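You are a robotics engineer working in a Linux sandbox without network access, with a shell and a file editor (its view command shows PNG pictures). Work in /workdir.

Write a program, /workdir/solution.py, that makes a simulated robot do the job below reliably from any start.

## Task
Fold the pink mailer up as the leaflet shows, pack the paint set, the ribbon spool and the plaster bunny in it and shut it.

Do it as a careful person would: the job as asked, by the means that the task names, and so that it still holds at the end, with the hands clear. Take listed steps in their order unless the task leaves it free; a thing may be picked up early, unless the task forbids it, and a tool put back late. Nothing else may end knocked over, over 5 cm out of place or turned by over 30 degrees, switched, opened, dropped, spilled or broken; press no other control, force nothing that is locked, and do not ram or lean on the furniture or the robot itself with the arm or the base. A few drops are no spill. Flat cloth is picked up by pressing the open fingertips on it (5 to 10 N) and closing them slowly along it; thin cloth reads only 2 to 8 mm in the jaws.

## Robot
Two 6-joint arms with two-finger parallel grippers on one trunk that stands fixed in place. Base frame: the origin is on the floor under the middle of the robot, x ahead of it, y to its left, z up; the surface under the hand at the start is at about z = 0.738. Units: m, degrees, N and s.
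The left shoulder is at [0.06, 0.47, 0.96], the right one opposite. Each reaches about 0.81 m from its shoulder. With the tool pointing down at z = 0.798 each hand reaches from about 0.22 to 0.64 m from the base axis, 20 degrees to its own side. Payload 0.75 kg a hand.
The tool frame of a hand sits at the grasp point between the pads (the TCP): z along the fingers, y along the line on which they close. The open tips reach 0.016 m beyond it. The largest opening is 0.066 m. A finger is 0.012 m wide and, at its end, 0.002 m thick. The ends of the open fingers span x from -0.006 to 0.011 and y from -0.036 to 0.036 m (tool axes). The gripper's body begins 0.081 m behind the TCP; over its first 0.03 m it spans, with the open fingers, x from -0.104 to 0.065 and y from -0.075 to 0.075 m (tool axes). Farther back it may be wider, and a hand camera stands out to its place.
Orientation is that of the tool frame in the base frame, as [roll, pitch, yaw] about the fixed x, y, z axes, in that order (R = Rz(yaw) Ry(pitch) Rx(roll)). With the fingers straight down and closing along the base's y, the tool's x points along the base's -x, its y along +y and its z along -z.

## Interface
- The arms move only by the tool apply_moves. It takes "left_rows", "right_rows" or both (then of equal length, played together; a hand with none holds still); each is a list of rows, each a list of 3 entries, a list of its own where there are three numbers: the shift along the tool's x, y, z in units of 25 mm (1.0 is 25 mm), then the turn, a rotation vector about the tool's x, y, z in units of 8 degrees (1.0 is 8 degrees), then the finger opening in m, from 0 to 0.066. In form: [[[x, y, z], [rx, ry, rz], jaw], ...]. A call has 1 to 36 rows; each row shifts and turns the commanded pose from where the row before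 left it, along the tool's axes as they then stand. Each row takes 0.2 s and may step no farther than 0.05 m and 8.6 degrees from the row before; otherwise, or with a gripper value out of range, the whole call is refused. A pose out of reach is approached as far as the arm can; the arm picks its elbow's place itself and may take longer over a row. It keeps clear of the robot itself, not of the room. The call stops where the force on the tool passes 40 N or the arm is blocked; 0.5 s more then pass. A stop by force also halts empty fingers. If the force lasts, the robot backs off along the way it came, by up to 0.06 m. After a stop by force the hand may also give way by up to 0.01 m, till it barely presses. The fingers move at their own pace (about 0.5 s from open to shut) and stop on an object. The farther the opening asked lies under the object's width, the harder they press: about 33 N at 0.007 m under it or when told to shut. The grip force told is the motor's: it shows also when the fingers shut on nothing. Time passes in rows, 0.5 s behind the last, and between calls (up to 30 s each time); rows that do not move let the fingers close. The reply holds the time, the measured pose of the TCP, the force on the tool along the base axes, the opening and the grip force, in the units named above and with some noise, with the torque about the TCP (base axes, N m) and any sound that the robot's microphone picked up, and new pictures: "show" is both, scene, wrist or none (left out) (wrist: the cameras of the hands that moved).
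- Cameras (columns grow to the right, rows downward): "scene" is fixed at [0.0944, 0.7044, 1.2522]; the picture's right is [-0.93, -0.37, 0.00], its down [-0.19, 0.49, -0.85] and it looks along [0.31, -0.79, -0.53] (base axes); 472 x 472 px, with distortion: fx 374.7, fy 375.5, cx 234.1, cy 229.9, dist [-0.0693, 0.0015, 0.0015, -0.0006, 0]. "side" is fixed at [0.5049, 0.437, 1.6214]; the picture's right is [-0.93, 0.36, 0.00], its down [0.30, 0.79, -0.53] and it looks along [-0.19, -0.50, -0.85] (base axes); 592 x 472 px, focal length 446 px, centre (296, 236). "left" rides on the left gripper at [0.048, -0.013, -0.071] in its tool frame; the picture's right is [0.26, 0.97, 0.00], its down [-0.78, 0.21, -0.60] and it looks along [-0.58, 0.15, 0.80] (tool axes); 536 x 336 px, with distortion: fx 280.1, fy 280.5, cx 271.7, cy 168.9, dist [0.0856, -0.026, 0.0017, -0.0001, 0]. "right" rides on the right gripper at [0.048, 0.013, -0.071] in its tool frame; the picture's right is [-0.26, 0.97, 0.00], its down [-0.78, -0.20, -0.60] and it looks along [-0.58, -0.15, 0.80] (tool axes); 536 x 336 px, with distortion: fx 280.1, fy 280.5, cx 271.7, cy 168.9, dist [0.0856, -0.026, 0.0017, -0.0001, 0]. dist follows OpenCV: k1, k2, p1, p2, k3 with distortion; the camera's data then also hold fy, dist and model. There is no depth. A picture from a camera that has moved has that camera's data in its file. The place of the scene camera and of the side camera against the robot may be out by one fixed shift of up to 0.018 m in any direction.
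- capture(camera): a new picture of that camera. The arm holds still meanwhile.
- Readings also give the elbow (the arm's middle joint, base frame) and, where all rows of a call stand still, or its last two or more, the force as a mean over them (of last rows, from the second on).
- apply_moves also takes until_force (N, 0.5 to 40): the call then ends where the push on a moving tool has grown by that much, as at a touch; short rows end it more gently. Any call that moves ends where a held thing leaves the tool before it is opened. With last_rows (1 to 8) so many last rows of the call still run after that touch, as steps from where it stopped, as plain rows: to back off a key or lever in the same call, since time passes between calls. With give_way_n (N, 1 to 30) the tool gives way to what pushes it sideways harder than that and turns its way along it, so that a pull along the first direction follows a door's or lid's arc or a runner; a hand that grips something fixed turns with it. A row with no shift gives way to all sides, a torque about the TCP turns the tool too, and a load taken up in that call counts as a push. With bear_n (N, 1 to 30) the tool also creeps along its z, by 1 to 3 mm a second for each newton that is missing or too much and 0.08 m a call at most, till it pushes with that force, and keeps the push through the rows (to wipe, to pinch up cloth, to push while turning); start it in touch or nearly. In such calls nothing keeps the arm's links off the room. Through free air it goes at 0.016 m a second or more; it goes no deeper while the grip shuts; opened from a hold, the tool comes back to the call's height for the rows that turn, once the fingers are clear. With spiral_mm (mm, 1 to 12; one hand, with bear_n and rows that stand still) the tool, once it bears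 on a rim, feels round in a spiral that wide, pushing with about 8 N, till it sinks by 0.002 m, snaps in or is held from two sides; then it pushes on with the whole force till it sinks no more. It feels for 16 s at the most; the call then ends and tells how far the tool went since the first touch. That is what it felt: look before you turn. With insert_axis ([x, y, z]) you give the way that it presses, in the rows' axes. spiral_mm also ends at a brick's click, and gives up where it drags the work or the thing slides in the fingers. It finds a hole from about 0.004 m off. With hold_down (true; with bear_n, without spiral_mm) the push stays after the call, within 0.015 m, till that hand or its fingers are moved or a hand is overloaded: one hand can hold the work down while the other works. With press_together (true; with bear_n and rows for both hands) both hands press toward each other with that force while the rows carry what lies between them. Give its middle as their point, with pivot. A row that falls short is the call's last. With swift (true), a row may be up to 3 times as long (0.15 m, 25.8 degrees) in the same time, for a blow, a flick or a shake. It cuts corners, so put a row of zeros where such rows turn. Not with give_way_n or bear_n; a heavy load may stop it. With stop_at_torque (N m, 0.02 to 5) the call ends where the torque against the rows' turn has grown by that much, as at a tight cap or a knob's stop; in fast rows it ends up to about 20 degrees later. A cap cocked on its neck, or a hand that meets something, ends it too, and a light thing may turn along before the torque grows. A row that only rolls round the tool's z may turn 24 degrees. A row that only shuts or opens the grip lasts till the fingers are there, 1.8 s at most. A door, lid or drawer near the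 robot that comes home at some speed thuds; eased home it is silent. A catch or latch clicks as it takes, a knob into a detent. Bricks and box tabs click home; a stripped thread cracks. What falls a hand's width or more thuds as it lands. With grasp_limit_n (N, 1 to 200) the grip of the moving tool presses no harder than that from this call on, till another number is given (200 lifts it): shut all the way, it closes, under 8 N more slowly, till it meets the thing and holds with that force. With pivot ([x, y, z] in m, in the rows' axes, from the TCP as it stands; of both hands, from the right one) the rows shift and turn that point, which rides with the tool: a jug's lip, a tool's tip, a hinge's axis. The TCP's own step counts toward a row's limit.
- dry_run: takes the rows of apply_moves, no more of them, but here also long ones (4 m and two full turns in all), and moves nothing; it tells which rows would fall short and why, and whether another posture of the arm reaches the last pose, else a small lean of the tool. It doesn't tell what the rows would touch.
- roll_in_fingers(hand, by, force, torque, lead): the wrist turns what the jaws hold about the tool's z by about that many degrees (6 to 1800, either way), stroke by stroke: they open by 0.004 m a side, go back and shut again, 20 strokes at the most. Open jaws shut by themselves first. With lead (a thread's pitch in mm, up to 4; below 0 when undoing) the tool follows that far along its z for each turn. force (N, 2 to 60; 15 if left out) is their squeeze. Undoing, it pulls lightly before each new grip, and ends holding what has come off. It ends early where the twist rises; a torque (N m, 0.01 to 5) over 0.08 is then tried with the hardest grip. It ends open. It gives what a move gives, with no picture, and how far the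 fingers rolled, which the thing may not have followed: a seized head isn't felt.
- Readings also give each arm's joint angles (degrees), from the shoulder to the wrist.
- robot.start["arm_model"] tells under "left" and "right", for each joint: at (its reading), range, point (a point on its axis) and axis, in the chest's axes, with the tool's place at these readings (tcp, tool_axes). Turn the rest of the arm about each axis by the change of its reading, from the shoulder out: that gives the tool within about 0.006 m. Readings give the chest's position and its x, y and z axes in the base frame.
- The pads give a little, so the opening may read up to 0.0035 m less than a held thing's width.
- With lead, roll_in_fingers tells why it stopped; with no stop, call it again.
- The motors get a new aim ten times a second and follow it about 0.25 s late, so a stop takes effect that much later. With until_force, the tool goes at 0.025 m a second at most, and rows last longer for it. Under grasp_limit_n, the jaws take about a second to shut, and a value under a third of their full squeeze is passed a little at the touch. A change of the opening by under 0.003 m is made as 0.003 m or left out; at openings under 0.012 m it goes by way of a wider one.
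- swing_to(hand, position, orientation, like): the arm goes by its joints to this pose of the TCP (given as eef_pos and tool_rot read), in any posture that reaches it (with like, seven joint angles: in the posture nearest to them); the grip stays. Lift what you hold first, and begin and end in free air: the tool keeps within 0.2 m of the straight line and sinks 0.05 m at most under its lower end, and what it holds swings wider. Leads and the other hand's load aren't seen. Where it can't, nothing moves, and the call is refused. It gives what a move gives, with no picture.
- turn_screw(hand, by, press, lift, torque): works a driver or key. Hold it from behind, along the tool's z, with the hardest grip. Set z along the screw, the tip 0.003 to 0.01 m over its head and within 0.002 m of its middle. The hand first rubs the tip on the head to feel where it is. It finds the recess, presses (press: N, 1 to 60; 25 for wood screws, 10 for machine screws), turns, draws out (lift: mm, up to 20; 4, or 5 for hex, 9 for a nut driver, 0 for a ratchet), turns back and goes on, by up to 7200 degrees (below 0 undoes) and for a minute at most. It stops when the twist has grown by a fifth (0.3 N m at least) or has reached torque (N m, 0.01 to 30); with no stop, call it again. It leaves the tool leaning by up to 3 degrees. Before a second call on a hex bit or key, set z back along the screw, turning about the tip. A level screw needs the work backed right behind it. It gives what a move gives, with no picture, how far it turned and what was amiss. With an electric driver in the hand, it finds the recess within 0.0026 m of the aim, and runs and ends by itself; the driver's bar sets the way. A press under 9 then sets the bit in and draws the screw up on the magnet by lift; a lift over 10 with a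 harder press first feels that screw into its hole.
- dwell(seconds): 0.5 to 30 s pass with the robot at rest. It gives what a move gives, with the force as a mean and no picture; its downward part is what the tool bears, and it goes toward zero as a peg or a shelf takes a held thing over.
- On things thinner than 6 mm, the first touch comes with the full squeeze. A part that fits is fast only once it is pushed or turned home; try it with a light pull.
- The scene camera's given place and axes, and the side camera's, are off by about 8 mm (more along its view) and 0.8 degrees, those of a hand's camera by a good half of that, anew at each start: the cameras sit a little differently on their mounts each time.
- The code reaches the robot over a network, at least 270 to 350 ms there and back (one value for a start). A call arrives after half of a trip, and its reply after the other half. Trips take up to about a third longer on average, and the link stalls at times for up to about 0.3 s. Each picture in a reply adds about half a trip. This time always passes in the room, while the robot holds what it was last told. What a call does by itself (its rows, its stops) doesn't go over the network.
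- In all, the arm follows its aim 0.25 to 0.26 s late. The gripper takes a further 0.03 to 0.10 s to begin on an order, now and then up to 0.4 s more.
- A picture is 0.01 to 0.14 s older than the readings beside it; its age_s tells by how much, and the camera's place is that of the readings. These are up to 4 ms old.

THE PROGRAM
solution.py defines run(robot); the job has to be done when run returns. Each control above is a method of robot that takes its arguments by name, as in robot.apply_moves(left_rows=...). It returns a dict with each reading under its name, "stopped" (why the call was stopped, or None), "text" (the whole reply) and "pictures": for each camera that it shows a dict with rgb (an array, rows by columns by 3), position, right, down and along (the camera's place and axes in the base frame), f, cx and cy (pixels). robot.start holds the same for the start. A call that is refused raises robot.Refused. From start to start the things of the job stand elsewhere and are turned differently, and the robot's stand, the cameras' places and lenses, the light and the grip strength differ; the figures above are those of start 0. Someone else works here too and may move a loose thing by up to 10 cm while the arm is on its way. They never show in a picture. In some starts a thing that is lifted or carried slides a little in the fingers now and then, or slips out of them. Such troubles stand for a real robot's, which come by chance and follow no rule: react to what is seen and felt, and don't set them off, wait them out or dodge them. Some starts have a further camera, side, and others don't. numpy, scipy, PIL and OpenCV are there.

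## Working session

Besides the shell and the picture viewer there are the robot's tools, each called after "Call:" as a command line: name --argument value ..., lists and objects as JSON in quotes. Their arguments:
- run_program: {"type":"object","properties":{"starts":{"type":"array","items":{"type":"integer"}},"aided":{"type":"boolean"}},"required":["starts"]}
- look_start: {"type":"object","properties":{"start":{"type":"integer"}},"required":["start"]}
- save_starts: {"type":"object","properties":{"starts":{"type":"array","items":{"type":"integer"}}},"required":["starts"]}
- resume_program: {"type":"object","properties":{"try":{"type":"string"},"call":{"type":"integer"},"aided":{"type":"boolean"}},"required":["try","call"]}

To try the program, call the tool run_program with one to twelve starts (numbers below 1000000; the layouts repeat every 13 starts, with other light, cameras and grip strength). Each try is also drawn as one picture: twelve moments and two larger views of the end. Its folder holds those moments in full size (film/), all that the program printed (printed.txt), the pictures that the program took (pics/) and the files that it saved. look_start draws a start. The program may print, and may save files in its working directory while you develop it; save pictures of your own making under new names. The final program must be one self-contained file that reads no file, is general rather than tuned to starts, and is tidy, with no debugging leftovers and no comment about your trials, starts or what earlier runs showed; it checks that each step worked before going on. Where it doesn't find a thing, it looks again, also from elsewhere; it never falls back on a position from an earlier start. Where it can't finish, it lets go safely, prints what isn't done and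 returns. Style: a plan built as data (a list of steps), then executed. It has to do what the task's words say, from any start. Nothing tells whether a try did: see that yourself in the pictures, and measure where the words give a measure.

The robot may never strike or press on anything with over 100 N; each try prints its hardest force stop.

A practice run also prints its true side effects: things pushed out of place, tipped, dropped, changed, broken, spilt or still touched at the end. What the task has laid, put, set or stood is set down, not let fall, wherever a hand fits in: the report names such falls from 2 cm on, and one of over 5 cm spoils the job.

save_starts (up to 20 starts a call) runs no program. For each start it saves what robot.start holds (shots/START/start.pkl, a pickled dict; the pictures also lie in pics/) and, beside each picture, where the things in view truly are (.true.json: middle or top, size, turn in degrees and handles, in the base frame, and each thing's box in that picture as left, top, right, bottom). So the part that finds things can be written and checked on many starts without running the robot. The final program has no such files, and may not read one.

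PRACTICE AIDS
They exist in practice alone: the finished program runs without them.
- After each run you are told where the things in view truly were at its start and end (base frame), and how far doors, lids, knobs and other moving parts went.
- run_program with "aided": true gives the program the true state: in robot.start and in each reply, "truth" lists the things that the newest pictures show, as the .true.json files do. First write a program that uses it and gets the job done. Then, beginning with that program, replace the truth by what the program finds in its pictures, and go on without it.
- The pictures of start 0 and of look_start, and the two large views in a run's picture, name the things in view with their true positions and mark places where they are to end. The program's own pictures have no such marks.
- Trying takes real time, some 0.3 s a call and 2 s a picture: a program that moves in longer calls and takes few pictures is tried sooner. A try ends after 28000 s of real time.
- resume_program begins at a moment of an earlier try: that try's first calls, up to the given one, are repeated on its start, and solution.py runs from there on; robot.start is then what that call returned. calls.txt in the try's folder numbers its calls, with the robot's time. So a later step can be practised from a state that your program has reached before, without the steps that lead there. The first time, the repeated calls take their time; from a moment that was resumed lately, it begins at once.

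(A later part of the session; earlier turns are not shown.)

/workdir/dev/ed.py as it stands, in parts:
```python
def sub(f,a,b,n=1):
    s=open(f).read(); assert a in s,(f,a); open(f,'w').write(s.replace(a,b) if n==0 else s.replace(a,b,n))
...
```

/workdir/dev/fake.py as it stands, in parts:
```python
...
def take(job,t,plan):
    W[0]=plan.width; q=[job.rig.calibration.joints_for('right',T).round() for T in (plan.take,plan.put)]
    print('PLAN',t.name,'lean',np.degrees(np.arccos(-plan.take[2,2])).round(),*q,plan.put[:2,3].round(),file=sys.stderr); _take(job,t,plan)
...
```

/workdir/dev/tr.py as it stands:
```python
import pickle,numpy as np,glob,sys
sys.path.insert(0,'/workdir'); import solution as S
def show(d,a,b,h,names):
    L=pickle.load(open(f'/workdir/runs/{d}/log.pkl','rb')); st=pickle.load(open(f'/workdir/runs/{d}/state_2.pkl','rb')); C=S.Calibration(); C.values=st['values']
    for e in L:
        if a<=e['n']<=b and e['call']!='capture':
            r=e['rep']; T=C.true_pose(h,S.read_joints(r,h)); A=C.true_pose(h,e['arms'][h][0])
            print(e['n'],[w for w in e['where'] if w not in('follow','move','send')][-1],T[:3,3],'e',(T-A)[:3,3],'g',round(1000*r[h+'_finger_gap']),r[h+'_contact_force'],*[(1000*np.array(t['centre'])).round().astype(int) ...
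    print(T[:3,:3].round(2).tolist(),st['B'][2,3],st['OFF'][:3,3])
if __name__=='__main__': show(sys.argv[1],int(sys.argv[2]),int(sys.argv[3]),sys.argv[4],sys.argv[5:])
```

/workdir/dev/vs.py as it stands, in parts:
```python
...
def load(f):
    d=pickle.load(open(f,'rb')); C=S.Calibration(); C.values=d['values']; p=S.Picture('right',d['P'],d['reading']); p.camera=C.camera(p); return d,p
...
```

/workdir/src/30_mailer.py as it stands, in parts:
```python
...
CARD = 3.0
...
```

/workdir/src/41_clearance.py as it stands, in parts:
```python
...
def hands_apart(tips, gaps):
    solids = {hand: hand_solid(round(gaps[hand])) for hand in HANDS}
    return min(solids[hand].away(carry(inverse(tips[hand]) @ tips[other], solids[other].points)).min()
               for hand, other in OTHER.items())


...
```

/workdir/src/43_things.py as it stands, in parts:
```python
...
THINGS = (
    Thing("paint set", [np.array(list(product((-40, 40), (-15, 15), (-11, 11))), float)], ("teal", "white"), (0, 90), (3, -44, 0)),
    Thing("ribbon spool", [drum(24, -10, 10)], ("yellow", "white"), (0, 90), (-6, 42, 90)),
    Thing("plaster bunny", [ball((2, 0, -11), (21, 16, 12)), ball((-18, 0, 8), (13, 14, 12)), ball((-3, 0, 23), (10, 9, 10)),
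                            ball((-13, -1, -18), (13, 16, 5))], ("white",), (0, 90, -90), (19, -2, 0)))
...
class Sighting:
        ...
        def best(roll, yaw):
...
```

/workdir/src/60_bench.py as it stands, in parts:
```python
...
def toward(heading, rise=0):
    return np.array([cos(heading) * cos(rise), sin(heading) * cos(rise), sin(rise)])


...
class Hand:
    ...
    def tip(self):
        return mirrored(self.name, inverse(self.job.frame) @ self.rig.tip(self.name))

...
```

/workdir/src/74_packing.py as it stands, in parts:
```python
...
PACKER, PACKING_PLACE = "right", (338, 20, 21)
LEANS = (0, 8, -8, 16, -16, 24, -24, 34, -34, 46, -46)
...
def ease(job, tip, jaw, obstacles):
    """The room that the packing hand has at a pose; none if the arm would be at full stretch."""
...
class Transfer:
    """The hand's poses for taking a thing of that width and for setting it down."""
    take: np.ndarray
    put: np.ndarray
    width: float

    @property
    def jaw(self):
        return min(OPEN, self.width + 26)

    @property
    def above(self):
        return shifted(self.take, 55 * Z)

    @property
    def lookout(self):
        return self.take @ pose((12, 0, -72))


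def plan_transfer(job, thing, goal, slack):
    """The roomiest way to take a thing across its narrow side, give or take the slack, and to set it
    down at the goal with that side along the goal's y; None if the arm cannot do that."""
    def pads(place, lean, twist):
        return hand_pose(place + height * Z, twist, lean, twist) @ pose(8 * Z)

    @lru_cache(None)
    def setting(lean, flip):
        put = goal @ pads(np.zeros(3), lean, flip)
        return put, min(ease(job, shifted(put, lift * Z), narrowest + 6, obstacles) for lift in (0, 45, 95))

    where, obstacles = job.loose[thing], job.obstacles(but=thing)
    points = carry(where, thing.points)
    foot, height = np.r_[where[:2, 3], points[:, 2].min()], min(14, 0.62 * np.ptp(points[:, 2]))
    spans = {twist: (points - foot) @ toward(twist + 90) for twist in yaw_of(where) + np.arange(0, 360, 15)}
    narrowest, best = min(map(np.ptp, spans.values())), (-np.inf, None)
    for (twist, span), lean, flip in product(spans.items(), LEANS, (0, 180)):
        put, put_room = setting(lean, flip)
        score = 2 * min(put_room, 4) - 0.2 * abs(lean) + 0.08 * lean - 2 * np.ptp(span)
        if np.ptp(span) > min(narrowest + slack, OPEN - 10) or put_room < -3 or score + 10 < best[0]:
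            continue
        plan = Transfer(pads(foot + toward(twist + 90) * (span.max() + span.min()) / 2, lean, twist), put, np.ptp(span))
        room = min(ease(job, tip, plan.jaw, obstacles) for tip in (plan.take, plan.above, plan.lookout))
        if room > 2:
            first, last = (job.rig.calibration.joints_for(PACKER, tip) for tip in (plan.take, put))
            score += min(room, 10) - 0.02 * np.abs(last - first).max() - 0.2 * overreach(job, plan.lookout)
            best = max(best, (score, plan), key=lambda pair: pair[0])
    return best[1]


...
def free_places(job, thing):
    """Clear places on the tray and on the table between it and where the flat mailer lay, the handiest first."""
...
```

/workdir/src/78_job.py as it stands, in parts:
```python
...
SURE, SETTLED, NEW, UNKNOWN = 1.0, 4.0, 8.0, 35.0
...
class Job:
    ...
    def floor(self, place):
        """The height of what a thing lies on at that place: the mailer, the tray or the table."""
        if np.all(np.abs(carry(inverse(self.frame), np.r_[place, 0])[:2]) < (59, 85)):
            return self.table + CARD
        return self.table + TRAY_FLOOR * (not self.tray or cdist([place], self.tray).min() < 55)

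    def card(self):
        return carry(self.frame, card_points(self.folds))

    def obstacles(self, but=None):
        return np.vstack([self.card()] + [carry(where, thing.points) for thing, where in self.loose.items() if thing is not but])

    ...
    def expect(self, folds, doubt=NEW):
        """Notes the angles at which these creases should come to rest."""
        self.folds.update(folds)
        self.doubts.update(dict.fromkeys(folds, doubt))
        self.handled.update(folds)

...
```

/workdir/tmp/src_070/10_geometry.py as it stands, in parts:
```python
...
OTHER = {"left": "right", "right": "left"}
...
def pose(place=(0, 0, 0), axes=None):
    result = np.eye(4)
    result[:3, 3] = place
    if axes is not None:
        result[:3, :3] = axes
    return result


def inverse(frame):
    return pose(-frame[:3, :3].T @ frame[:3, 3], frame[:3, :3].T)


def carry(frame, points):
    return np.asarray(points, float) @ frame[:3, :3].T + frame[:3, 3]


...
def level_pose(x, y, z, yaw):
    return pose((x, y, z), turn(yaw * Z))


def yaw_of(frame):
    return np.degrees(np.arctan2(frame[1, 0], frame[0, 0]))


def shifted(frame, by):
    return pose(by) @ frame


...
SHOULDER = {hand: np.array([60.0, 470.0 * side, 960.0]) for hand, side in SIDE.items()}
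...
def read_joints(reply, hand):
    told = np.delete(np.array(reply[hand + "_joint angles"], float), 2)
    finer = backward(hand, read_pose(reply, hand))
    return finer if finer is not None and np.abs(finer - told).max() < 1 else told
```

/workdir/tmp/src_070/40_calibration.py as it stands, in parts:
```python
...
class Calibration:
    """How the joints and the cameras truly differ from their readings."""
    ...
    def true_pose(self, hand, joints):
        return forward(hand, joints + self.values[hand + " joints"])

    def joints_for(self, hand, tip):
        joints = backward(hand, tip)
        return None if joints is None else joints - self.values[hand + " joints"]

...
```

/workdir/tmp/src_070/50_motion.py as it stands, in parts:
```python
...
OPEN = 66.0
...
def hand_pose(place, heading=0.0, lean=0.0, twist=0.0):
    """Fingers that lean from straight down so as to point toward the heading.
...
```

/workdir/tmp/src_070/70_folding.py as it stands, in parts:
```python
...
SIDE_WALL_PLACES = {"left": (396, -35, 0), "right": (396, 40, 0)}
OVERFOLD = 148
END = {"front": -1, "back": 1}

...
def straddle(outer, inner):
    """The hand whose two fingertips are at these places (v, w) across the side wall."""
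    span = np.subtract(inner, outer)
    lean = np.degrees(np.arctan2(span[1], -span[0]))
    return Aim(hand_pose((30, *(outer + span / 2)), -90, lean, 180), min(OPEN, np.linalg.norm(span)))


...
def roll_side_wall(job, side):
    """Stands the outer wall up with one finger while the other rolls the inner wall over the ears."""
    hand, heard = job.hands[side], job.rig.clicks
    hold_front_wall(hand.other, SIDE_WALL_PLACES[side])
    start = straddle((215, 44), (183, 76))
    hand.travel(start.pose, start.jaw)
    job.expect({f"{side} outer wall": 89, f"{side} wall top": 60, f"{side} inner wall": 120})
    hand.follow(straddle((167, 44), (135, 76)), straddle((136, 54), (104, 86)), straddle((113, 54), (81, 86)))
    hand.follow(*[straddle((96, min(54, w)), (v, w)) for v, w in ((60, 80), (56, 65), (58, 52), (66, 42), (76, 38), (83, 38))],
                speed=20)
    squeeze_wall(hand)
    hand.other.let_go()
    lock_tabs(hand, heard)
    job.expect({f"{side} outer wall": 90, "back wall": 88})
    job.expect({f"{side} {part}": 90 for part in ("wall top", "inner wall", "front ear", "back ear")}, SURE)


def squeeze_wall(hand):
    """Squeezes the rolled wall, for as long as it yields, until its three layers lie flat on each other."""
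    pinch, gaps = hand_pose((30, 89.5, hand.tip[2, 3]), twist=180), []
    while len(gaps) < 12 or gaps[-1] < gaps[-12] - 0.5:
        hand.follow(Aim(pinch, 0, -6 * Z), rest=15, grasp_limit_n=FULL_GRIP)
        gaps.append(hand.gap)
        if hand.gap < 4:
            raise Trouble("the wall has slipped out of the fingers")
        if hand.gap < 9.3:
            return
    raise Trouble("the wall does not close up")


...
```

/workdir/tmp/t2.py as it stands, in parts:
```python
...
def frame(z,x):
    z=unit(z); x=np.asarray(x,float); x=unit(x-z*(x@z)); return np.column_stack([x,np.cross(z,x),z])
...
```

```bash
cd /workdir && ls runs/070_start32/spot_7[0-3]*; cat > tmp/x2.py <<'E'
def body(job):
    rng=np.random.default_rng(1); base=dict(job.loose); F=job.frame; import collections
    for t in THINGS:
        res=collections.Counter()
        for k in range(int(os.environ.get('N',14))):
            job.frame=pose((*rng.normal(0,4,2),0))@F@level_pose(0,0,0,rng.normal(0,1.5))
            job.loose={o:w@level_pose(*rng.normal(0,2.5,2),0,rng.normal(0,3)) for o,w in base.items() if THINGS.index(o)>=THINGS.index(t)}
            plan=plan_transfer(job,t,job.frame@level_pose(*t.berth[:2],CARD,t.berth[2]),1); how='direct'
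            if not plan:
                how='aside'
                for place in free_places(job,t)[:6]:
                    bearing=np.degrees(np.arctan2(*(place-SHOULDER[PACKER][:2])[::-1]))
                    plan=plan_transfer(job,t,level_pose(*place,job.floor(place),bearing),24)
                    if plan: break
            res[f'{how}{np.degrees(np.arccos(-plan.take[2,2])):.0f}w{plan.width:.0f}' if plan else 'NONE']+=1
        print(t.name,base[t][:3,3].round(),round(yaw_of(base[t])),dict(res),file=sys.stderr)
E
Q=1 ST=070_start32/state_2.pkl X="$(cat tmp/x2.py)" python3 dev/fake.py 6 18 18; grep -n JOINT_RANGE src/10*; python3 - <<'E'
import pickle,numpy as np,glob,sys
sys.path.insert(0,'/workdir'); import solution as S
for f in sorted(glob.glob('runs/070_start32/spot_7[0-3]*')):
    d=pickle.load(open(f,'rb')); print(f[-8:],{k[-5:]:(*w[:3,3].round().tolist(),round(S.yaw_of(w)),round(w[2,2])) for k,w in d['old'].items()})
E
```

```text
runs/070_start32/spot_707.pkl
runs/070_start32/spot_728.pkl
runs/070_start32/spot_730.pkl
layout 6 calls 0 wall 999  real 8s
106:JOINT_RANGE = np.array([[-172, 172], [-100, 69], [16, 175], [-172, 172], [5, 124], [-173, 173]])
141:    return -np.inf if joints is None else np.minimum(joints - JOINT_RANGE[:, 0], JOINT_RANGE[:, 1] - joints).min()
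_707.pkl {'spool': (572.0, -78.0, 749.0, 96, 1), 'bunny': (695.0, -169.0, 762.0, -25, 1), 't set': (628.0, -118.0, 750.0, 56, 1)}
_728.pkl {'spool': (572.0, -78.0, 749.0, 96, 1), 'bunny': (695.0, -169.0, 762.0, -25, 1), 't set': (629.0, -117.0, 750.0, -123, 1)}
_730.pkl {'spool': (572.0, -78.0, 749.0, 96, 1), 'bunny': (695.0, -169.0, 762.0, -25, 1), 't set': (629.0, -118.0, 750.0, -123, 1)}paint set [ 628. -118.  750.] 56 {'direct24w30': 11, 'aside24w50': 2, 'NONE': 1}
ribbon spool [572. -78. 749.] 96 {'direct16w48': 14}
plaster bunny [ 695. -169.  762.] -25 {'aside46w41': 11, 'aside34w46': 1, 'aside34w50': 1, 'aside46w46': 1}
```

```bash
cd /workdir && cat > tmp/x3.py <<'E'
def body(job):
    t=THINGS[0]; w=job.loose[t]; O=job.obstacles(but=t); P=carry(w,t.points); foot=np.r_[w[:2,3],P[:,2].min()]
    for lean in (8,16,20,24,28,34,46):
        p=Transfer(hand_pose(foot+13.6*Z,56,lean,56)@pose(8*Z),None,30)
        print(lean,[(round(float(np.nan_to_num(ease(job,T,p.jaw,O),neginf=-99))),None if (q:=job.rig.calibration.joints_for('right',T)) is None else q.round()[[1,2,4,5]].tolist()) for T in (p.take,p.above,p.lookout)],round(ease(job,p.take,p.jaw,job.card()),1),file=sys.stderr)
    print(np.array(free_places(job,t)),file=sys.stderr)
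E
Q=1 ST=070_start32/state_2.pkl X="$(cat tmp/x3.py)" python3 dev/fake.py 6 18 18
```

```text
layout 6 calls 0 wall 999  real 0s8 [(-99, None), (-99, None), (-99, None)] -inf
16 [(-99, None), (-99, None), (-99, None)] -inf
20 [(-99, [73.0, 25.0, 65.0, 152.0]), (-99, [69.0, 22.0, 71.0, 153.0]), (39, [61.0, 35.0, 67.0, 152.0])] -inf
24 [(10, [67.0, 38.0, 55.0, 148.0]), (32, [62.0, 37.0, 60.0, 150.0]), (39, [55.0, 48.0, 57.0, 148.0])] 56.6
28 [(10, [64.0, 46.0, 47.0, 144.0]), (32, [59.0, 46.0, 52.0, 146.0]), (39, [52.0, 57.0, 49.0, 143.0])] 46.4
34 [(10, [61.0, 55.0, 37.0, 135.0]), (33, [55.0, 55.0, 42.0, 139.0]), (39, [48.0, 67.0, 39.0, 134.0])] 30.8
46 [(-1, [58.0, 66.0, 26.0, 103.0]), (33, [52.0, 68.0, 29.0, 112.0]), (39, [45.0, 81.0, 27.0, 98.0])] -1.2
[[ 470. -120.]
 [ 590.   40.]
 [ 550.   80.]
 [ 590.   80.]
 [ 550.  120.]
 [ 590.  120.]
 [ 550.  160.]
 [ 270.  160.]
 [ 590.  160.]
 [ 190.  120.]
 [ 390.  200.]
 [ 350.  200.]
 [ 510.  200.]
 [ 230.  160.]
 [ 310.  200.]
 [ 550.  200.]
 [ 190.  160.]
 [ 270.  200.]
 [ 430.  240.]
 [ 390.  240.]
 [ 470.  240.]
 [ 230.  200.]
 [ 350.  240.]
 [ 510.  240.]
 [ 310.  240.]
 [ 550.  240.]
 [ 190.  200.]
 [ 270.  240.]
 [ 430.  280.]
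 [ 230.  240.]
 [ 390.  280.]
 [ 470.  280.]
 [ 350.  280.]
 [ 510.  280.]
 [ 310.  280.]
 [ 190.  240.]
 [ 270.  280.]
 [ 230.  280.]
 [ 190.  280.]]
```

```bash
cd /workdir && sed -i 's/^LEANS = .*/LEANS = (0, 8, -8, 16, -16, 22, -22, 27, -27, 33, -33, 40, -40, 46, -46)/' src/74_packing.py && ./mk && N=24 Q=1 ST=070_start32/state_2.pkl X="$(cat tmp/x2.py)" python3 dev/fake.py 6 18 18; python3 dev/tr.py 070_start35 562 570 right;  python3 dev/tr.py 070_start35 562 570 left
```

```text
layout 6 calls 0 wall 999  real 17s
562 travel [336.2 -69.4 792. ] e [-1.3  2.6  1.8] g 2 [4.2, 6.4, 1.4]
563 roll_side_wall [336.2 -69.5 792. ] e [-1.3  2.5  1.8] g 2 [3.3, 5.6, 1.7]
564 roll_side_wall [335.  -69.3 791.8] e [-2.6  2.6  1.6] g 2 [4.1, 4.5, 2.4]
565 squeeze_wall [335.  -69.4 791.7] e [-2.6  2.5  1.5] g 2 [3.6, 6.5, 1.4]
566 let_go [334.1 -68.7 792.1] e [-0.8  0.8  0.3] g 2 [-1.8, -2.6, -5.0]
567 grip [334.5 -65.8 794.3] e [-0.5  3.6  2.5] g 30 [-0.2, -2.0, -4.8]
568 let_go [334.5 -91.9 834.8] e [0.5 3.3 0.2] g 30 [5.8, 4.8, -5.4]
569 loosen [334.  -92.3 834.8] e [0.1 2.8 0.2] g 30 [6.4, 6.4, -4.3]
570 loosen [334.2 -89.2 835.8] e [0.2 3.1 1. ] g 44 [-6.1, -4.5, 2.8]
[[0.0, 1.0, 0.01], [0.86, -0.0, 0.52], [0.52, 0.0, -0.86]] 744.7688426111642 [-0.9  2.7  0.3]
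562 travel [425.5 166.8 802.6] e [-1.1 -0.3 -2.2] g 46 [-6.1, 3.7, 3.4]
563 roll_side_wall [427.3  68.8 814. ] e [ 1.1  3.7 -0.7] g 46 [-6.2, 7.4, 2.2]
564 roll_side_wall [420.1  53.3 780.1] e [-6.  -4.3 -2.7] g 21 [9.2, -14.2, -0.4]
565 squeeze_wall [420.9  59.  777. ] e [-5.2  1.4 -3.1] g 8 [-8.5, 8.6, 11.4]
566 let_go [421.   59.2 777. ] e [-5.1  1.6 -3.1] g 8 [-9.3, 8.0, 14.0]
567 grip [421.1  59.3 776.9] e [-5.   1.7 -3.2] g 8 [-7.5, 6.3, 11.3]
568 let_go [421.1  59.3 776.9] e [-5.   1.7 -3.2] g 8 [-8.1, 6.8, 11.9]
569 loosen [418.8  62.3 773.6] e [-2.3  3.  -3.3] g 22 [-1.7, 1.9, 1.3]
570 loosen [418.8  62.4 773.6] e [-2.3  3.1 -3.3] g 22 [-0.9, 2.3, 1.9]
[[-1.0, 0.01, -0.01], [0.01, 1.0, 0.02], [0.01, 0.02, -1.0]] 744.7688426111642 [-0.9  2.7  0.3]paint set [ 628. -118.  750.] 56 {'direct27w30': 21, 'NONE': 1, 'direct22w30': 2}
ribbon spool [572. -78. 749.] 96 {'direct16w48': 24}
plaster bunny [ 695. -169.  762.] -25 {'aside40w46': 14, 'aside40w41': 9, 'aside33w50': 1}
```

```bash
cd /workdir && python3 dev/fake.py 9 13 13 2>&1 | grep -E 'hands|layout' | cut -c1-150; python3 - <<'E'
import pickle,numpy as np,glob,sys
sys.path.insert(0,'/workdir'); import solution as S
R=[]
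for d in sorted(glob.glob('runs/069_*')+glob.glob('runs/070_*')):
    L=pickle.load(open(d+'/log.pkl','rb')); C=S.Calibration(); C.values=pickle.load(open(d+'/state_2.pkl','rb'))['values']; o={}
    for e in L:
        if 'lock_tabs' in e['where'] and 'left_eef_pos' in e['rep'] and 'park' not in e['where'] and 'let_go' not in e['where']:
            r=e['rep']; T={h:S.inverse(e['frame'])@C.true_pose(h,S.read_joints(r,h)) for h in S.HANDS}; g={h:1000*r[h+'_finger_gap'] for h in S.HANDS}
            h=min(T,key=lambda h:T[h][2,3]); o.setdefault(h,[]).append((S.hands_apart(T,g),T[h][0,3],T[S.OTHER[h]][0,3]))
    print(d[5:],*[f'{h[0]} apart {v[0][0]:.0f}/{min(x[0] for x in v):.0f} u {v[0][1]:.0f},{v[-2][2]:.0f}' for h,v in o.items()],end=' ||')
E
```

```text
layout 9 calls 10 wall 293.0 approach    TROUBLE 70 <module>>run>do>perform>roll_side_wall>squeeze_wall the wall has slipped out of the fingers @335,-
069_start14 r apart 60/17 u 32,-25 l apart 75/7 u 31,-27 ||069_start15 r apart 63/12 u 28,-24 l apart 31/7 u 29,-26 ||069_start16 r apart 60/14 u 32,-25 l apart 31/6 u 30,-27 ||069_start17 r apart 60/17 u 34,-27 l apart 32/7 u 32,-27 ||069_start19 r apart 60/16 u 35,-27 l apart 75/9 u 32,-27 ||069_start20 r apart 65/14 u 33,-27 l apart 32/6 u 30,-27 ||069_start21 r apart 63/14 u 31,-26 l apart 33/7 u 31,-27 ||069_start22 r apart 64/13 u 31,-27 l apart 30/6 u 29,-27 ||069_start23 r apart 68/13 u 30,-27 l apart 74/6 u 29,-28 ||069_start24 ||069_start26 r apart 65/13 u 32,-28 l apart 32/6 u 31,-27 ||069_start31 r apart 69/15 u 33,-25 l apart 36/6 u 33,-28 ||070_start19 r apart 63/13 u 35,-28 l apart 72/8 u 31,-27 ||070_start24 r apart 66/13 u 31,-26 l apart 32/6 u 28,-26 ||070_start27 r apart 69/16 u 34,-26 l apart 74/6 u 29,-26 ||070_start28 r apart 65/12 u 31,-26 l apart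 32/6 u 29,-26 ||070_start29 r apart 62/14 u 31,-26 l apart 33/9 u 32,-26 ||070_start30 r apart 58/12 u 31,-27 l apart 76/6 u 29,-27 ||070_start32 r apart 66/13 u 33,-25 l apart 31/9 u 31,-26 ||070_start34 r apart 62/17 u 33,-26 l apart 30/3 u 29,-26 ||070_start35 r apart 60/15 u 32,-25 l apart 29/2 u 27,-28 ||070_start38 r apart 69/15 u 32,-25 l apart 76/4 u 30,-28 ||070_start39 r apart 63/16 u 35,-26 l apart 73/5 u 30,-27 ||070_start45 r apart 62/15 u 33,-27 l apart 76/6 u 32,-29 ||
```

```bash
cd /workdir && python3 - <<'E'
import pickle,numpy as np,glob,sys
for k in (11,13,16):
    R=[]
    for f in sorted(glob.glob(f'runs/069_*/state_{k}.pkl')+glob.glob(f'runs/070_*/state_{k}.pkl')):
        T=pickle.load(open(f,'rb'))['T']; R.append([T[n]['now'] for n in ('front wall','back wall')])
    print(k,np.percentile(R,[0,50,100],axis=0).T.tolist())
E
cat > tmp/x3.py <<'E'
def body(job):
    F=job.frame
    for t in THINGS:
      for d in ((0,0,0),(-10,0,0),(10,0,0),(0,-10,0),(0,10,0),(0,0,-4),(0,0,4)):
        job.frame=pose((*d[:2],0))@F@level_pose(0,0,0,d[2]); goal=job.frame@level_pose(*t.berth[:2],CARD,t.berth[2]); O=job.obstacles(but=t); w=np.ptp(t.points[:,1])
        print(t.name[-5:],d,*[''.join('#' if (r:=min(ease(job,shifted(goal@hand_pose(13*Z,flip,lean,flip)@pose(8*Z),l*Z),w+6,O) for l in(0,45,95)))>=-3 else '.' if r>-99 else ' ' for lean in sorted(LEANS))+'|' for flip in (0,180)],file=sys.stderr)
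E
Q=1 ST=070_start32/state_2.pkl X="$(cat tmp/x3.py)" python3 dev/fake.py 6 18 18
```

```text
11 [[87.9, 88.0, 89.0], [87.5, 87.6, 87.7]]
13 [[89.1, 89.2, 89.4], [88.9, 89.0, 89.1]]
16 [[89.5, 89.5, 89.5], [90.0, 90.2, 90.4]]
layout 6 calls 0 wall 999  real 2st set (0, 0, 0)      .######...| ...######.     |
t set (-10, 0, 0)      .######...| ...######.     |
t set (10, 0, 0)      .######...| ...######      |
t set (0, -10, 0)      .######...| ...######.     |
t set (0, 10, 0)      .######...| ...######      |
t set (0, 0, -4)      .######...| ...######.     |
t set (0, 0, 4)      .######...| ...######      |
spool (0, 0, 0)        #####...| .#######       |
spool (-10, 0, 0)        #####...| .#######       |
spool (10, 0, 0)        #####...| .######        |
spool (0, -10, 0)        #####...| .#######       |
spool (0, 10, 0)         ####...| .######        |
spool (0, 0, -4)        #####...| .#######       |
spool (0, 0, 4)        #####...| .#######       |
bunny (0, 0, 0)        ######..| ....####       |
bunny (-10, 0, 0)       #######..| ....####       |
bunny (10, 0, 0)        ######..| ....####       |
bunny (0, -10, 0)       #######..| ....####       |
bunny (0, 10, 0)        ######..| ....####       |
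bunny (0, 0, -4)        ######..| ....####       |
bunny (0, 0, 4)        ######..| ....####       |
```

```bash
cd /workdir && python3 - <<'E'
import sys; sys.path.insert(0,'dev')
from ed import *
f='src/70_folding.py'
sub(f,'''    job.expect({f"{side} outer wall": 90, "back wall": 88})
''','''    job.expect({f"{side} outer wall": 90})
    job.expect({"front wall": 89, "back wall": 89}, SURE)
''')
sub(f,"hand_pose((30, *(outer + span / 2))","hand_pose((WALL_GRIP, *(outer + span / 2))")
sub(f,"hand_pose((30, 89.5, hand.tip[2, 3])","hand_pose((WALL_GRIP, 89.5, hand.tip[2, 3])")
sub(f,"OVERFOLD = 148\n","OVERFOLD, WALL_GRIP = 148, 32\n")
sub('src/43_things.py',"(3, -44, 0)","(6, -44, 0)")
sub('src/74_packing.py',"put_room < -3","put_room < -5")
E
./mk && N=24 Q=1 ST=070_start32/state_2.pkl X="$(cat tmp/x2.py)" python3 dev/fake.py 6 18 18; sed -n 60,130p src/42_tracking.py
```

```text
layout 6 calls 0 wall 999  real 18s

    def parts(self):
        return [carry(frame, panel.corners) for frame, panel in zip(self.frames, PANELS.values())]

    def place(self, panels, points):
        return np.einsum("nij,nj->ni", self.frames[panels, :3, :3], points) + self.frames[panels, :3, 3]


class RimMatch:
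    """The points of a shape's rim that make its outline in a picture, and where the picture shows them."""

    def __init__(self, picture, shape):
        self.picture = picture
        sight = picture.camera[:3, 3] - shape.place(RIM_PANEL, RIM_POINTS)
        facing = np.sign((sight * shape.frames[RIM_PANEL, :3, 2]).sum(1, keepdims=True))
        points = RIM_POINTS + facing * CARD / 2 * Z
        pixels = picture.project(shape.place(RIM_PANEL, points))
        along = unit(picture.project(shape.place(RIM_PANEL, points + 0.1 * RIM_DIRECTIONS)) - pixels)
        normals = facing * along[:, ::-1] * (-1, 1)
        mask = silhouette(picture, shape.parts())
        clear = (picture.shows(pixels) & (sample(picture.hidden, pixels) < 0.1) & (sample(mask, pixels - 4 * normals) > 0.9)
                 & (sample(mask, pixels + 2.2 * normals) + sample(mask, pixels + 5 * normals) < 0.3))
        offset, step = edge_offsets(picture.pinkness, pixels, normals)
        good = (clear & (step > 0.1 * sample(picture.light, pixels - 4 * normals))
                & (sample(picture.pink, pixels - 4 * normals) - sample(picture.pink, pixels + 4 * normals) > 0.8))
        self.panels, self.points, self.normals = RIM_PANEL[good], points[good], normals[good]
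        self.pixels, self.expected = (pixels + normals * offset[:, None])[good], clear.sum()
        self.slack = np.hypot(0.4, picture.focal[0] / np.linalg.norm(sight[good], axis=1))

    def misfit(self, shape):
        pixels = self.picture.project(shape.place(self.panels, self.points))
        return ((pixels - self.pixels) * self.normals).sum(1) / self.slack


def track(pictures, frame, folds, reach, doubts):
    """The shape that fits the pictures best, and the share of its outline that they confirm.

    It is sought about that far from the frame, with each fold as far from its angle as its doubt says.
    """
    table = frame[2, 3]
    prior = np.r_[frame[:2, 3], yaw_of(frame), [folds.get(name, 0) for name in CREASES]]
    spread = np.r_[reach, reach, reach / 2.5, [doubts[name] for name in CREASES]]
    evidences = [((2.0 * picture.pink - 1) * ~picture.dark).astype(np.float32) for picture in pictures]
    loose = np.flatnonzero(np.r_[1, 1, 1, spread[3:] > 5])

    def filled(some):
        values = prior.copy()
        values[loose] = some
        return values

    def score(some):
        parts = Shape(filled(some), table).parts()
        return (sum(support(*pair, parts) for pair in zip(pictures, evidences))
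                - 60 * np.square((filled(some) - prior) / spread).sum())

    def misfit(values):
        shape = Shape(values, table)
        return np.concatenate([match.misfit(shape) for match in matches])

    values = filled(search(score, prior[loose], spread[loose], 6 + 2 * len(loose)))
    for width in (3, 2, 1, 1):
        matches = [RimMatch(picture, Shape(values, table)) for picture in pictures]
        values = fit(lambda x: misfit(x) / width, values, spread / 3, prior, 6)
    confirmed = (np.abs(misfit(values)) < 2).sum() / max(60, sum(match.expected for match in matches))
    return Shape(values, table), confirmedpaint set [ 628. -118.  750.] 56 {'direct27w30': 21, 'NONE': 1, 'direct22w30': 2}
ribbon spool [572. -78. 749.] 96 {'direct16w48': 24}
plaster bunny [ 695. -169.  762.] -25 {'aside40w46': 14, 'aside40w41': 9, 'aside33w50': 1}
```

```bash
cd /workdir && python3 - <<'E'
import sys; sys.path.insert(0,'dev')
from ed import *
f='src/74_packing.py'
sub(f,'''    """The hand's poses for taking a thing of that width and for setting it down."""''','''    """The hand's poses for taking a thing of that width, with the fingers that far open, and for setting it down."""''')
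sub(f,'''    width: float

    @property
    def jaw(self):
        return min(OPEN, self.width + 26)
''','''    width: float
    jaw: float
''')
s=open(f).read()
a=s.index("    for (twist, span), lean, flip in product"); b=s.index("        room = min(ease(job, tip, plan.jaw")
s=s[:a]+'''    for spare, (twist, span), lean, flip in product((26, 16), spans.items(), LEANS, (0, 180)):
        (put, put_room), width = setting(lean, flip), np.ptp(span)
        score = 2 * min(put_room, 4) - 0.2 * abs(lean) + 0.08 * lean - 2 * width + 0.6 * spare
        if width > min(narrowest + slack, OPEN - 10) or put_room < -5 or score + 10 < best[0]:
            continue
        middle = foot + toward(twist + 90) * (span.max() + span.min()) / 2
        plan = Transfer(pads(middle, lean, twist), put, width, min(OPEN, width + spare))
'''+s[b:]
open(f,'w').write(s)
E
./mk && N=24 Q=1 ST=070_start32/state_2.pkl X="$(cat tmp/x2.py)" python3 dev/fake.py 6 18 18; ./fakeall 17 21; ./outs 070 260 | grep -A24 start30 | grep -E '^1[789]'
```

```text
layout 6 calls 0 wall 999  real 19s
set 0 spool 0 bunny 0 layout 1 calls 147 wall 151.0 transfer real 6s 
set 0 spool 0 bunny 0 layout 0 calls 147 wall 201.0 transfer real 7s 
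set 0 spool 0 bunny 0 layout 2 calls 147 wall 129.0 transfer real 6s 
set 0 spool 0 bunny 0 layout 3 calls 148 wall 180.0 stow real 6s 
set 0 spool 0 bunny 0 layout 4 calls 147 wall 149.0 transfer real 7s 
set 0 spool 0 bunny 0 layout 5 calls 147 wall 194.0 transfer real 8s 
set 0 spool 0 bunny 0 layout 7 calls 147 wall 220.0 transfer real 8s 
set 27 spool 16 bunny 40 bunny 16 layout 6 calls 173 wall 88.0 examine real 16s 
set 0 spool 0 bunny 0 layout 8 calls 147 wall 179.0 transfer real 8s 
set 0 spool 0 bunny 0 layout 9 calls 146 wall 99.0 transfer real 7s 
set 0 spool 0 bunny 0 layout 10 calls 147 wall 228.0 transfer real 7s 
set 0 spool 0 bunny 0 layout 11 calls 147 wall 170.0 transfer real 7s 
set 0 spool 0 bunny 0 layout 12 calls 146 wall 264.0 stow real 6s 
17@708 pack the paint set ok q93 (336,20,22)  et:1/75 ob:4/74 tt:-/72 et:2/73 tb:-/74 et:2/75 tt:-/72 | @334,22,22 RIW91 PS(4,-43,14;1,t0)
18@749 pack the ribbon spool ok q94 (337,22,22)  es:2/61 ts:-/74 | @335,24,22 PS(4,-44,14;1,t0) RS(-3,46,12;-27,t0)
19@787 pack the plaster bunny ok q94 (337,21,22)  eb:3/65 tb:-/74 | @335,23,22 PS(3,-46,14;-1,t0) RS(-6,50,12;-26,t0) PB(17,-0,32;-7,t0)paint set [ 628. -118.  750.] 56 {'direct27w30': 22, 'direct22w30': 2}
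ribbon spool [572. -78. 749.] 96 {'direct16w48': 24}
plaster bunny [ 695. -169.  762.] -25 {'aside40w46': 14, 'aside40w41': 9, 'aside33w50': 1}
```

```bash
cd /workdir && cat > final <<'E'
#!/bin/bash
cd /workdir; cat src/[1-9]* > solution.py; python3 -c "import solution"; python3 -m pyflakes solution.py 2>/dev/null; wc -l solution.py
E
chmod +x final; ./final; head -30 solution.py; rm -rf tmp/src_071; cp -r src tmp/src_071
```

```text
2135 solution.py
"""Folds a roll-end mailer, packs three things in it and shuts it.

Lengths are in millimetres and angles in degrees; poses are 4 x 4 matrices. The pose of a
hand is that of its fingertips. The mailer's frame lies on the table under the middle of its
floor: u points from the front wall to the lid, v to the left, w up.
"""
import re
from contextlib import suppress
from dataclasses import dataclass, field, replace
from functools import lru_cache
from itertools import product

import cv2
import numpy as np
from scipy import ndimage, optimize
from scipy.spatial import ConvexHull, cKDTree
from scipy.spatial.distance import cdist
from scipy.spatial.transform import Rotation

HANDS = ("left", "right")
SIDE = {"left": 1, "right": -1}
OTHER = {"left": "right", "right": "left"}
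X, Y, Z = np.eye(3)


class Trouble(Exception):
    """A step did not have the result that it should have."""


# ---------------------------------------------------------------- geometry
```

Call:
run_program --starts '[40,41,42,43,44,58,46,47,48,49,50,51]'

```text
start 40: the program ran to its end; ended at 1866 s after 938 calls; force stops 0; side effects: none; picture: runs/071_start40/film.png
truly, at the start (base frame, m): pink mailer middle [0.308, 0.037, 0.744], turned -105.0 degrees; paint set middle [0.463, -0.341, 0.759], turned -177.0 degrees; pink mailer inside top [0.312, 0.036, 0.746], turned -105.0 degrees; ribbon spool middle [0.463, -0.271, 0.758], turned 180.0 degrees; plaster bunny middle [0.462, -0.421, 0.778], turned -90.0 degrees; pink mailer right outer wall middle [0.275, -0.086, 0.744], turned to -0.0 degrees (shut 90.0, open 0.0); pink mailer right front ear middle [0.189, -0.051, 0.744], turned to -0.0 degrees (shut 90.0, open 0.0); pink mailer front wall middle [0.218, 0.062, 0.744], turned to 0.0 degrees (shut 90.0, open 0.0); pink mailer right wall top middle [0.265, -0.123, 0.744], turned to 0.0 degrees (shut 90.0, open 0.0); pink mailer right back ear middle [0.367, -0.099, 0.744], turned to 0.0 degrees (shut 90.0, open 0.0); pink mailer back wall middle [0.399, 0.013, 0.744], turned to -0.0 degrees (shut 90.0, open 0.0); pink mailer right inner wall middle [0.256, -0.159, 0.744], turned to 0.0 degrees (shut 90.0, open 0.0); pink mailer left outer wall middle [0.341, 0.161, 0.744], turned to -0.0 degrees (shut 90.0, open 0.0); pink mailer left front ear middle [0.249, 0.174, 0.744], turned to -0.0 degrees (shut 90.0, open 0.0); pink mailer right lid wing middle [0.46, -0.115, 0.744], turned to 0.0 degrees (shut 90.0, open 0.0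); pink mailer left back ear middle [0.427, 0.126, 0.744], turned to 0.0 degrees (shut 90.0, open 0.0)
truly, at the end (base frame, m): pink mailer left wall top middle [0.352, 0.146, 0.814], turned to 88.2 degrees (shut 90.0, open 0.0); pink mailer left outer wall middle [0.351, 0.149, 0.779], turned to 89.6 degrees (shut 90.0, open 0.0); pink mailer left lid wing middle [0.355, 0.138, 0.786], turned to 89.2 degrees (shut 90.0, open 0.0); pink mailer left inner wall middle [0.353, 0.142, 0.78], turned to 91.2 degrees (shut 90.0, open 0.0); packing tray middle [0.463, -0.346, 0.749], turned 180.0 degrees; pink mailer lid middle [0.371, 0.058, 0.811], turned to 91.5 degrees (shut 90.0, open 0.0); pink mailer back wall middle [0.428, 0.07, 0.779], turned to 90.8 degrees (shut 90.0, open 0.0); pink mailer right wall top middle [0.39, -0.031, 0.814], turned to 88.8 degrees (shut 90.0, open 0.0); pink mailer tuck flap middle [0.316, 0.046, 0.778], turned to 88.2 degrees (shut 90.0, open 0.0); pink mailer front wall middle [0.313, 0.045, 0.779], turned to 89.3 degrees (shut 90.0, open 0.0); pink mailer right outer wall middle [0.391, -0.034, 0.779], turned to 89.6 degrees (shut 90.0, open 0.0); pink mailer right lid wing middle [0.39, -0.023, 0.785], turned to 89.2 degrees (shut 90.0, open 0.0); pink mailer right inner wall middle [0.389, -0.027, 0.78], turned to 90.6 degrees (shut 90.0, open 0.0); leaflet middle [0.727, -0.156, 0.876], turned -110.0 degrees
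truly, parts that move: pink mailer right outer wall turns from 90 (shut) to 0 (open) degrees: -0 at the start, -3.6 to 90.4 on the way, 89.6 at the end; pink mailer right front ear turns from 90 (shut) to 0 (open) degrees: -0 at the start, -31.5 to 145.8 on the way, 89.5 at the end; pink mailer front wall turns from 90 (shut) to 0 (open) degrees: 0 at the start, 0 to 148 on the way, 89.3 at the end; pink mailer right wall top turns from 90 (shut) to 0 (open) degrees: 0 at the start, 0 to 90.2 on the way, 88.8 at the end; pink mailer right back ear turns from 90 (shut) to 0 (open) degrees: 0 at the start, -42.8 to 146.8 on the way, 89.5 at the end; pink mailer back wall turns from 90 (shut) to 0 (open) degrees: -0 at the start, -0.5 to 150.7 on the way, 90.8 at the end; pink mailer right inner wall turns from 90 (shut) to 0 (open) degrees: 0 at the start, 0 to 124.4 on the way, 90.6 at the end; pink mailer left outer wall turns from 90 (shut) to 0 (open) degrees: -0 at the start, -4.1 to 90.4 on the way, 89.6 at the end
Trying to pack the paint set: stopped in row 3 (right hand): the held thing left the tool; the commanded pose is now the measured one.
The mailer is folded, packed and shut.

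start 41: the program ran to its end; ended at 1852 s after 917 calls; force stops 0; side effects: none; picture: runs/071_start41/film.png
truly, at the start (base frame, m): pink mailer middle [0.322, 0.016, 0.739], turned -62.0 degrees; paint set middle [0.387, -0.375, 0.754], turned -38.0 degrees; pink mailer inside top [0.325, 0.018, 0.741], turned -62.0 degrees; ribbon spool middle [0.341, -0.428, 0.753], turned -41.0 degrees; plaster bunny middle [0.44, -0.316, 0.773], turned 49.0 degrees; pink mailer front wall middle [0.239, -0.027, 0.739], turned to 0.0 degrees (shut 90.0, open 0.0); packing tray middle [0.39, -0.372, 0.744], turned -41.0 degrees; pink mailer left front ear middle [0.186, 0.076, 0.739], turned to -0.0 degrees (shut 90.0, open 0.0); pink mailer right front ear middle [0.294, -0.13, 0.739], turned to -0.0 degrees (shut 90.0, open 0.0); pink mailer back wall middle [0.405, 0.059, 0.739], turned to -0.0 degrees (shut 90.0, open 0.0); pink mailer left outer wall middle [0.262, 0.129, 0.739], turned to -0.0 degrees (shut 90.0, open 0.0); pink mailer right outer wall middle [0.381, -0.098, 0.739], turned to -0.0 degrees (shut 90.0, open 0.0); pink mailer left wall top middle [0.245, 0.163, 0.739], turned to 0.0 degrees (shut 90.0, open 0.0); pink mailer right wall top middle [0.398, -0.131, 0.739], turned to 0.0 degrees (shut 90.0, open 0.0); pink mailer left back ear middle [0.35, 0.161, 0.739], turned to 0.0 degrees (shut 90.0, open 0.0); pink mailer right back ear middle [0.457, -0.045, 0.739], turned to 0.0 degrees (shut 90.0, open 0.0)
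truly, at the end (base frame, m): pink mailer left wall top middle [0.347, 0.153, 0.809], turned to 88.8 degrees (shut 90.0, open 0.0); pink mailer left lid wing middle [0.35, 0.146, 0.78], turned to 89.2 degrees (shut 90.0, open 0.0); pink mailer left outer wall middle [0.346, 0.156, 0.774], turned to 89.6 degrees (shut 90.0, open 0.0); pink mailer left inner wall middle [0.348, 0.149, 0.775], turned to 90.6 degrees (shut 90.0, open 0.0); packing tray middle [0.39, -0.372, 0.744], turned -41.0 degrees; pink mailer lid middle [0.368, 0.065, 0.806], turned to 91.2 degrees (shut 90.0, open 0.0); pink mailer back wall middle [0.425, 0.079, 0.774], turned to 91.1 degrees (shut 90.0, open 0.0); pink mailer right wall top middle [0.39, -0.022, 0.809], turned to 86.0 degrees (shut 90.0, open 0.0); pink mailer tuck flap middle [0.313, 0.052, 0.773], turned to 88.4 degrees (shut 90.0, open 0.0); pink mailer front wall middle [0.31, 0.051, 0.774], turned to 89.3 degrees (shut 90.0, open 0.0); pink mailer right outer wall middle [0.39, -0.025, 0.774], turned to 89.6 degrees (shut 90.0, open 0.0); pink mailer right lid wing middle [0.389, -0.014, 0.78], turned to 89.2 degrees (shut 90.0, open 0.0); pink mailer right inner wall middle [0.389, -0.018, 0.775], turned to 93.4 degrees (shut 90.0, open 0.0)
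truly, parts that move: pink mailer front wall turns from 90 (shut) to 0 (open) degrees: 0 at the start, 0 to 148.9 on the way, 89.3 at the end; pink mailer left front ear turns from 90 (shut) to 0 (open) degrees: -0 at the start, -48.8 to 148.3 on the way, 89.5 at the end; pink mailer right front ear turns from 90 (shut) to 0 (open) degrees: -0 at the start, -35.5 to 145.6 on the way, 89.5 at the end; pink mailer back wall turns from 90 (shut) to 0 (open) degrees: -0 at the start, -0 to 154.4 on the way, 91.1 at the end; pink mailer left outer wall turns from 90 (shut) to 0 (open) degrees: -0 at the start, -5.1 to 90.3 on the way, 89.6 at the end; pink mailer right outer wall turns from 90 (shut) to 0 (open) degrees: -0 at the start, -1.4 to 90.4 on the way, 89.6 at the end; pink mailer left wall top turns from 90 (shut) to 0 (open) degrees: 0 at the start, 0 to 97.9 on the way, 88.8 at the end; pink mailer right wall top turns from 90 (shut) to 0 (open) degrees: 0 at the start, -0.2 to 87.4 on the way, 86 at the end
The mailer is folded, packed and shut.

start 42: the program ran to its end; ended at 1800 s after 888 calls; force stops 0; side effects: none; picture: runs/071_start42/film.png
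truly, at the start (base frame, m): pink mailer middle [0.274, -0.003, 0.751], turned -116.0 degrees; paint set middle [0.438, -0.365, 0.766], turned 91.0 degrees; pink mailer inside top [0.278, -0.005, 0.753], turned -116.0 degrees; ribbon spool middle [0.508, -0.368, 0.765], turned 88.0 degrees; plaster bunny middle [0.358, -0.361, 0.785], turned 178.0 degrees; pink mailer back wall middle [0.358, -0.045, 0.751], turned to -0.0 degrees (shut 90.0, open 0.0); pink mailer left back ear middle [0.408, 0.06, 0.751], turned to 0.0 degrees (shut 90.0, open 0.0); pink mailer left outer wall middle [0.331, 0.112, 0.751], turned to -0.0 degrees (shut 90.0, open 0.0); pink mailer lid middle [0.44, -0.085, 0.751], turned to -0.0 degrees (shut 90.0, open 0.0); pink mailer left lid wing middle [0.488, 0.011, 0.751], turned to 0.0 degrees (shut 90.0, open 0.0); pink mailer left wall top middle [0.348, 0.146, 0.751], turned to 0.0 degrees (shut 90.0, open 0.0); pink mailer right back ear middle [0.305, -0.148, 0.751], turned to 0.0 degrees (shut 90.0, open 0.0); pink mailer front wall middle [0.191, 0.038, 0.751], turned to 0.0 degrees (shut 90.0, open 0.0); pink mailer left inner wall middle [0.364, 0.179, 0.751], turned to 0.0 degrees (shut 90.0, open 0.0); pink mailer left front ear middle [0.243, 0.142, 0.751], turned to -0.0 degrees (shut 90.0, open 0.0); pink mailer right outer wall middle [0.217, -0.118, 0.751], turned to -0.0 degrees (shut 90.0, open 0.0)
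truly, at the end (base frame, m): pink mailer left wall top middle [0.361, 0.147, 0.821], turned to 88.9 degrees (shut 90.0, open 0.0); pink mailer left outer wall middle [0.36, 0.15, 0.786], turned to 89.6 degrees (shut 90.0, open 0.0); pink mailer left lid wing middle [0.363, 0.139, 0.792], turned to 89.2 degrees (shut 90.0, open 0.0); pink mailer left inner wall middle [0.362, 0.143, 0.787], turned to 90.5 degrees (shut 90.0, open 0.0); packing tray middle [0.433, -0.365, 0.756], turned 88.0 degrees; pink mailer lid middle [0.379, 0.058, 0.818], turned to 91.2 degrees (shut 90.0, open 0.0); pink mailer back wall middle [0.436, 0.07, 0.786], turned to 91.1 degrees (shut 90.0, open 0.0); pink mailer right wall top middle [0.397, -0.03, 0.821], turned to 87.2 degrees (shut 90.0, open 0.0); pink mailer tuck flap middle [0.324, 0.047, 0.785], turned to 88.4 degrees (shut 90.0, open 0.0); pink mailer front wall middle [0.321, 0.046, 0.786], turned to 89.3 degrees (shut 90.0, open 0.0); pink mailer right outer wall middle [0.398, -0.033, 0.786], turned to 89.6 degrees (shut 90.0, open 0.0); pink mailer right lid wing middle [0.397, -0.022, 0.792], turned to 89.2 degrees (shut 90.0, open 0.0); pink mailer right inner wall middle [0.397, -0.026, 0.787], turned to 92.2 degrees (shut 90.0, open 0.0)
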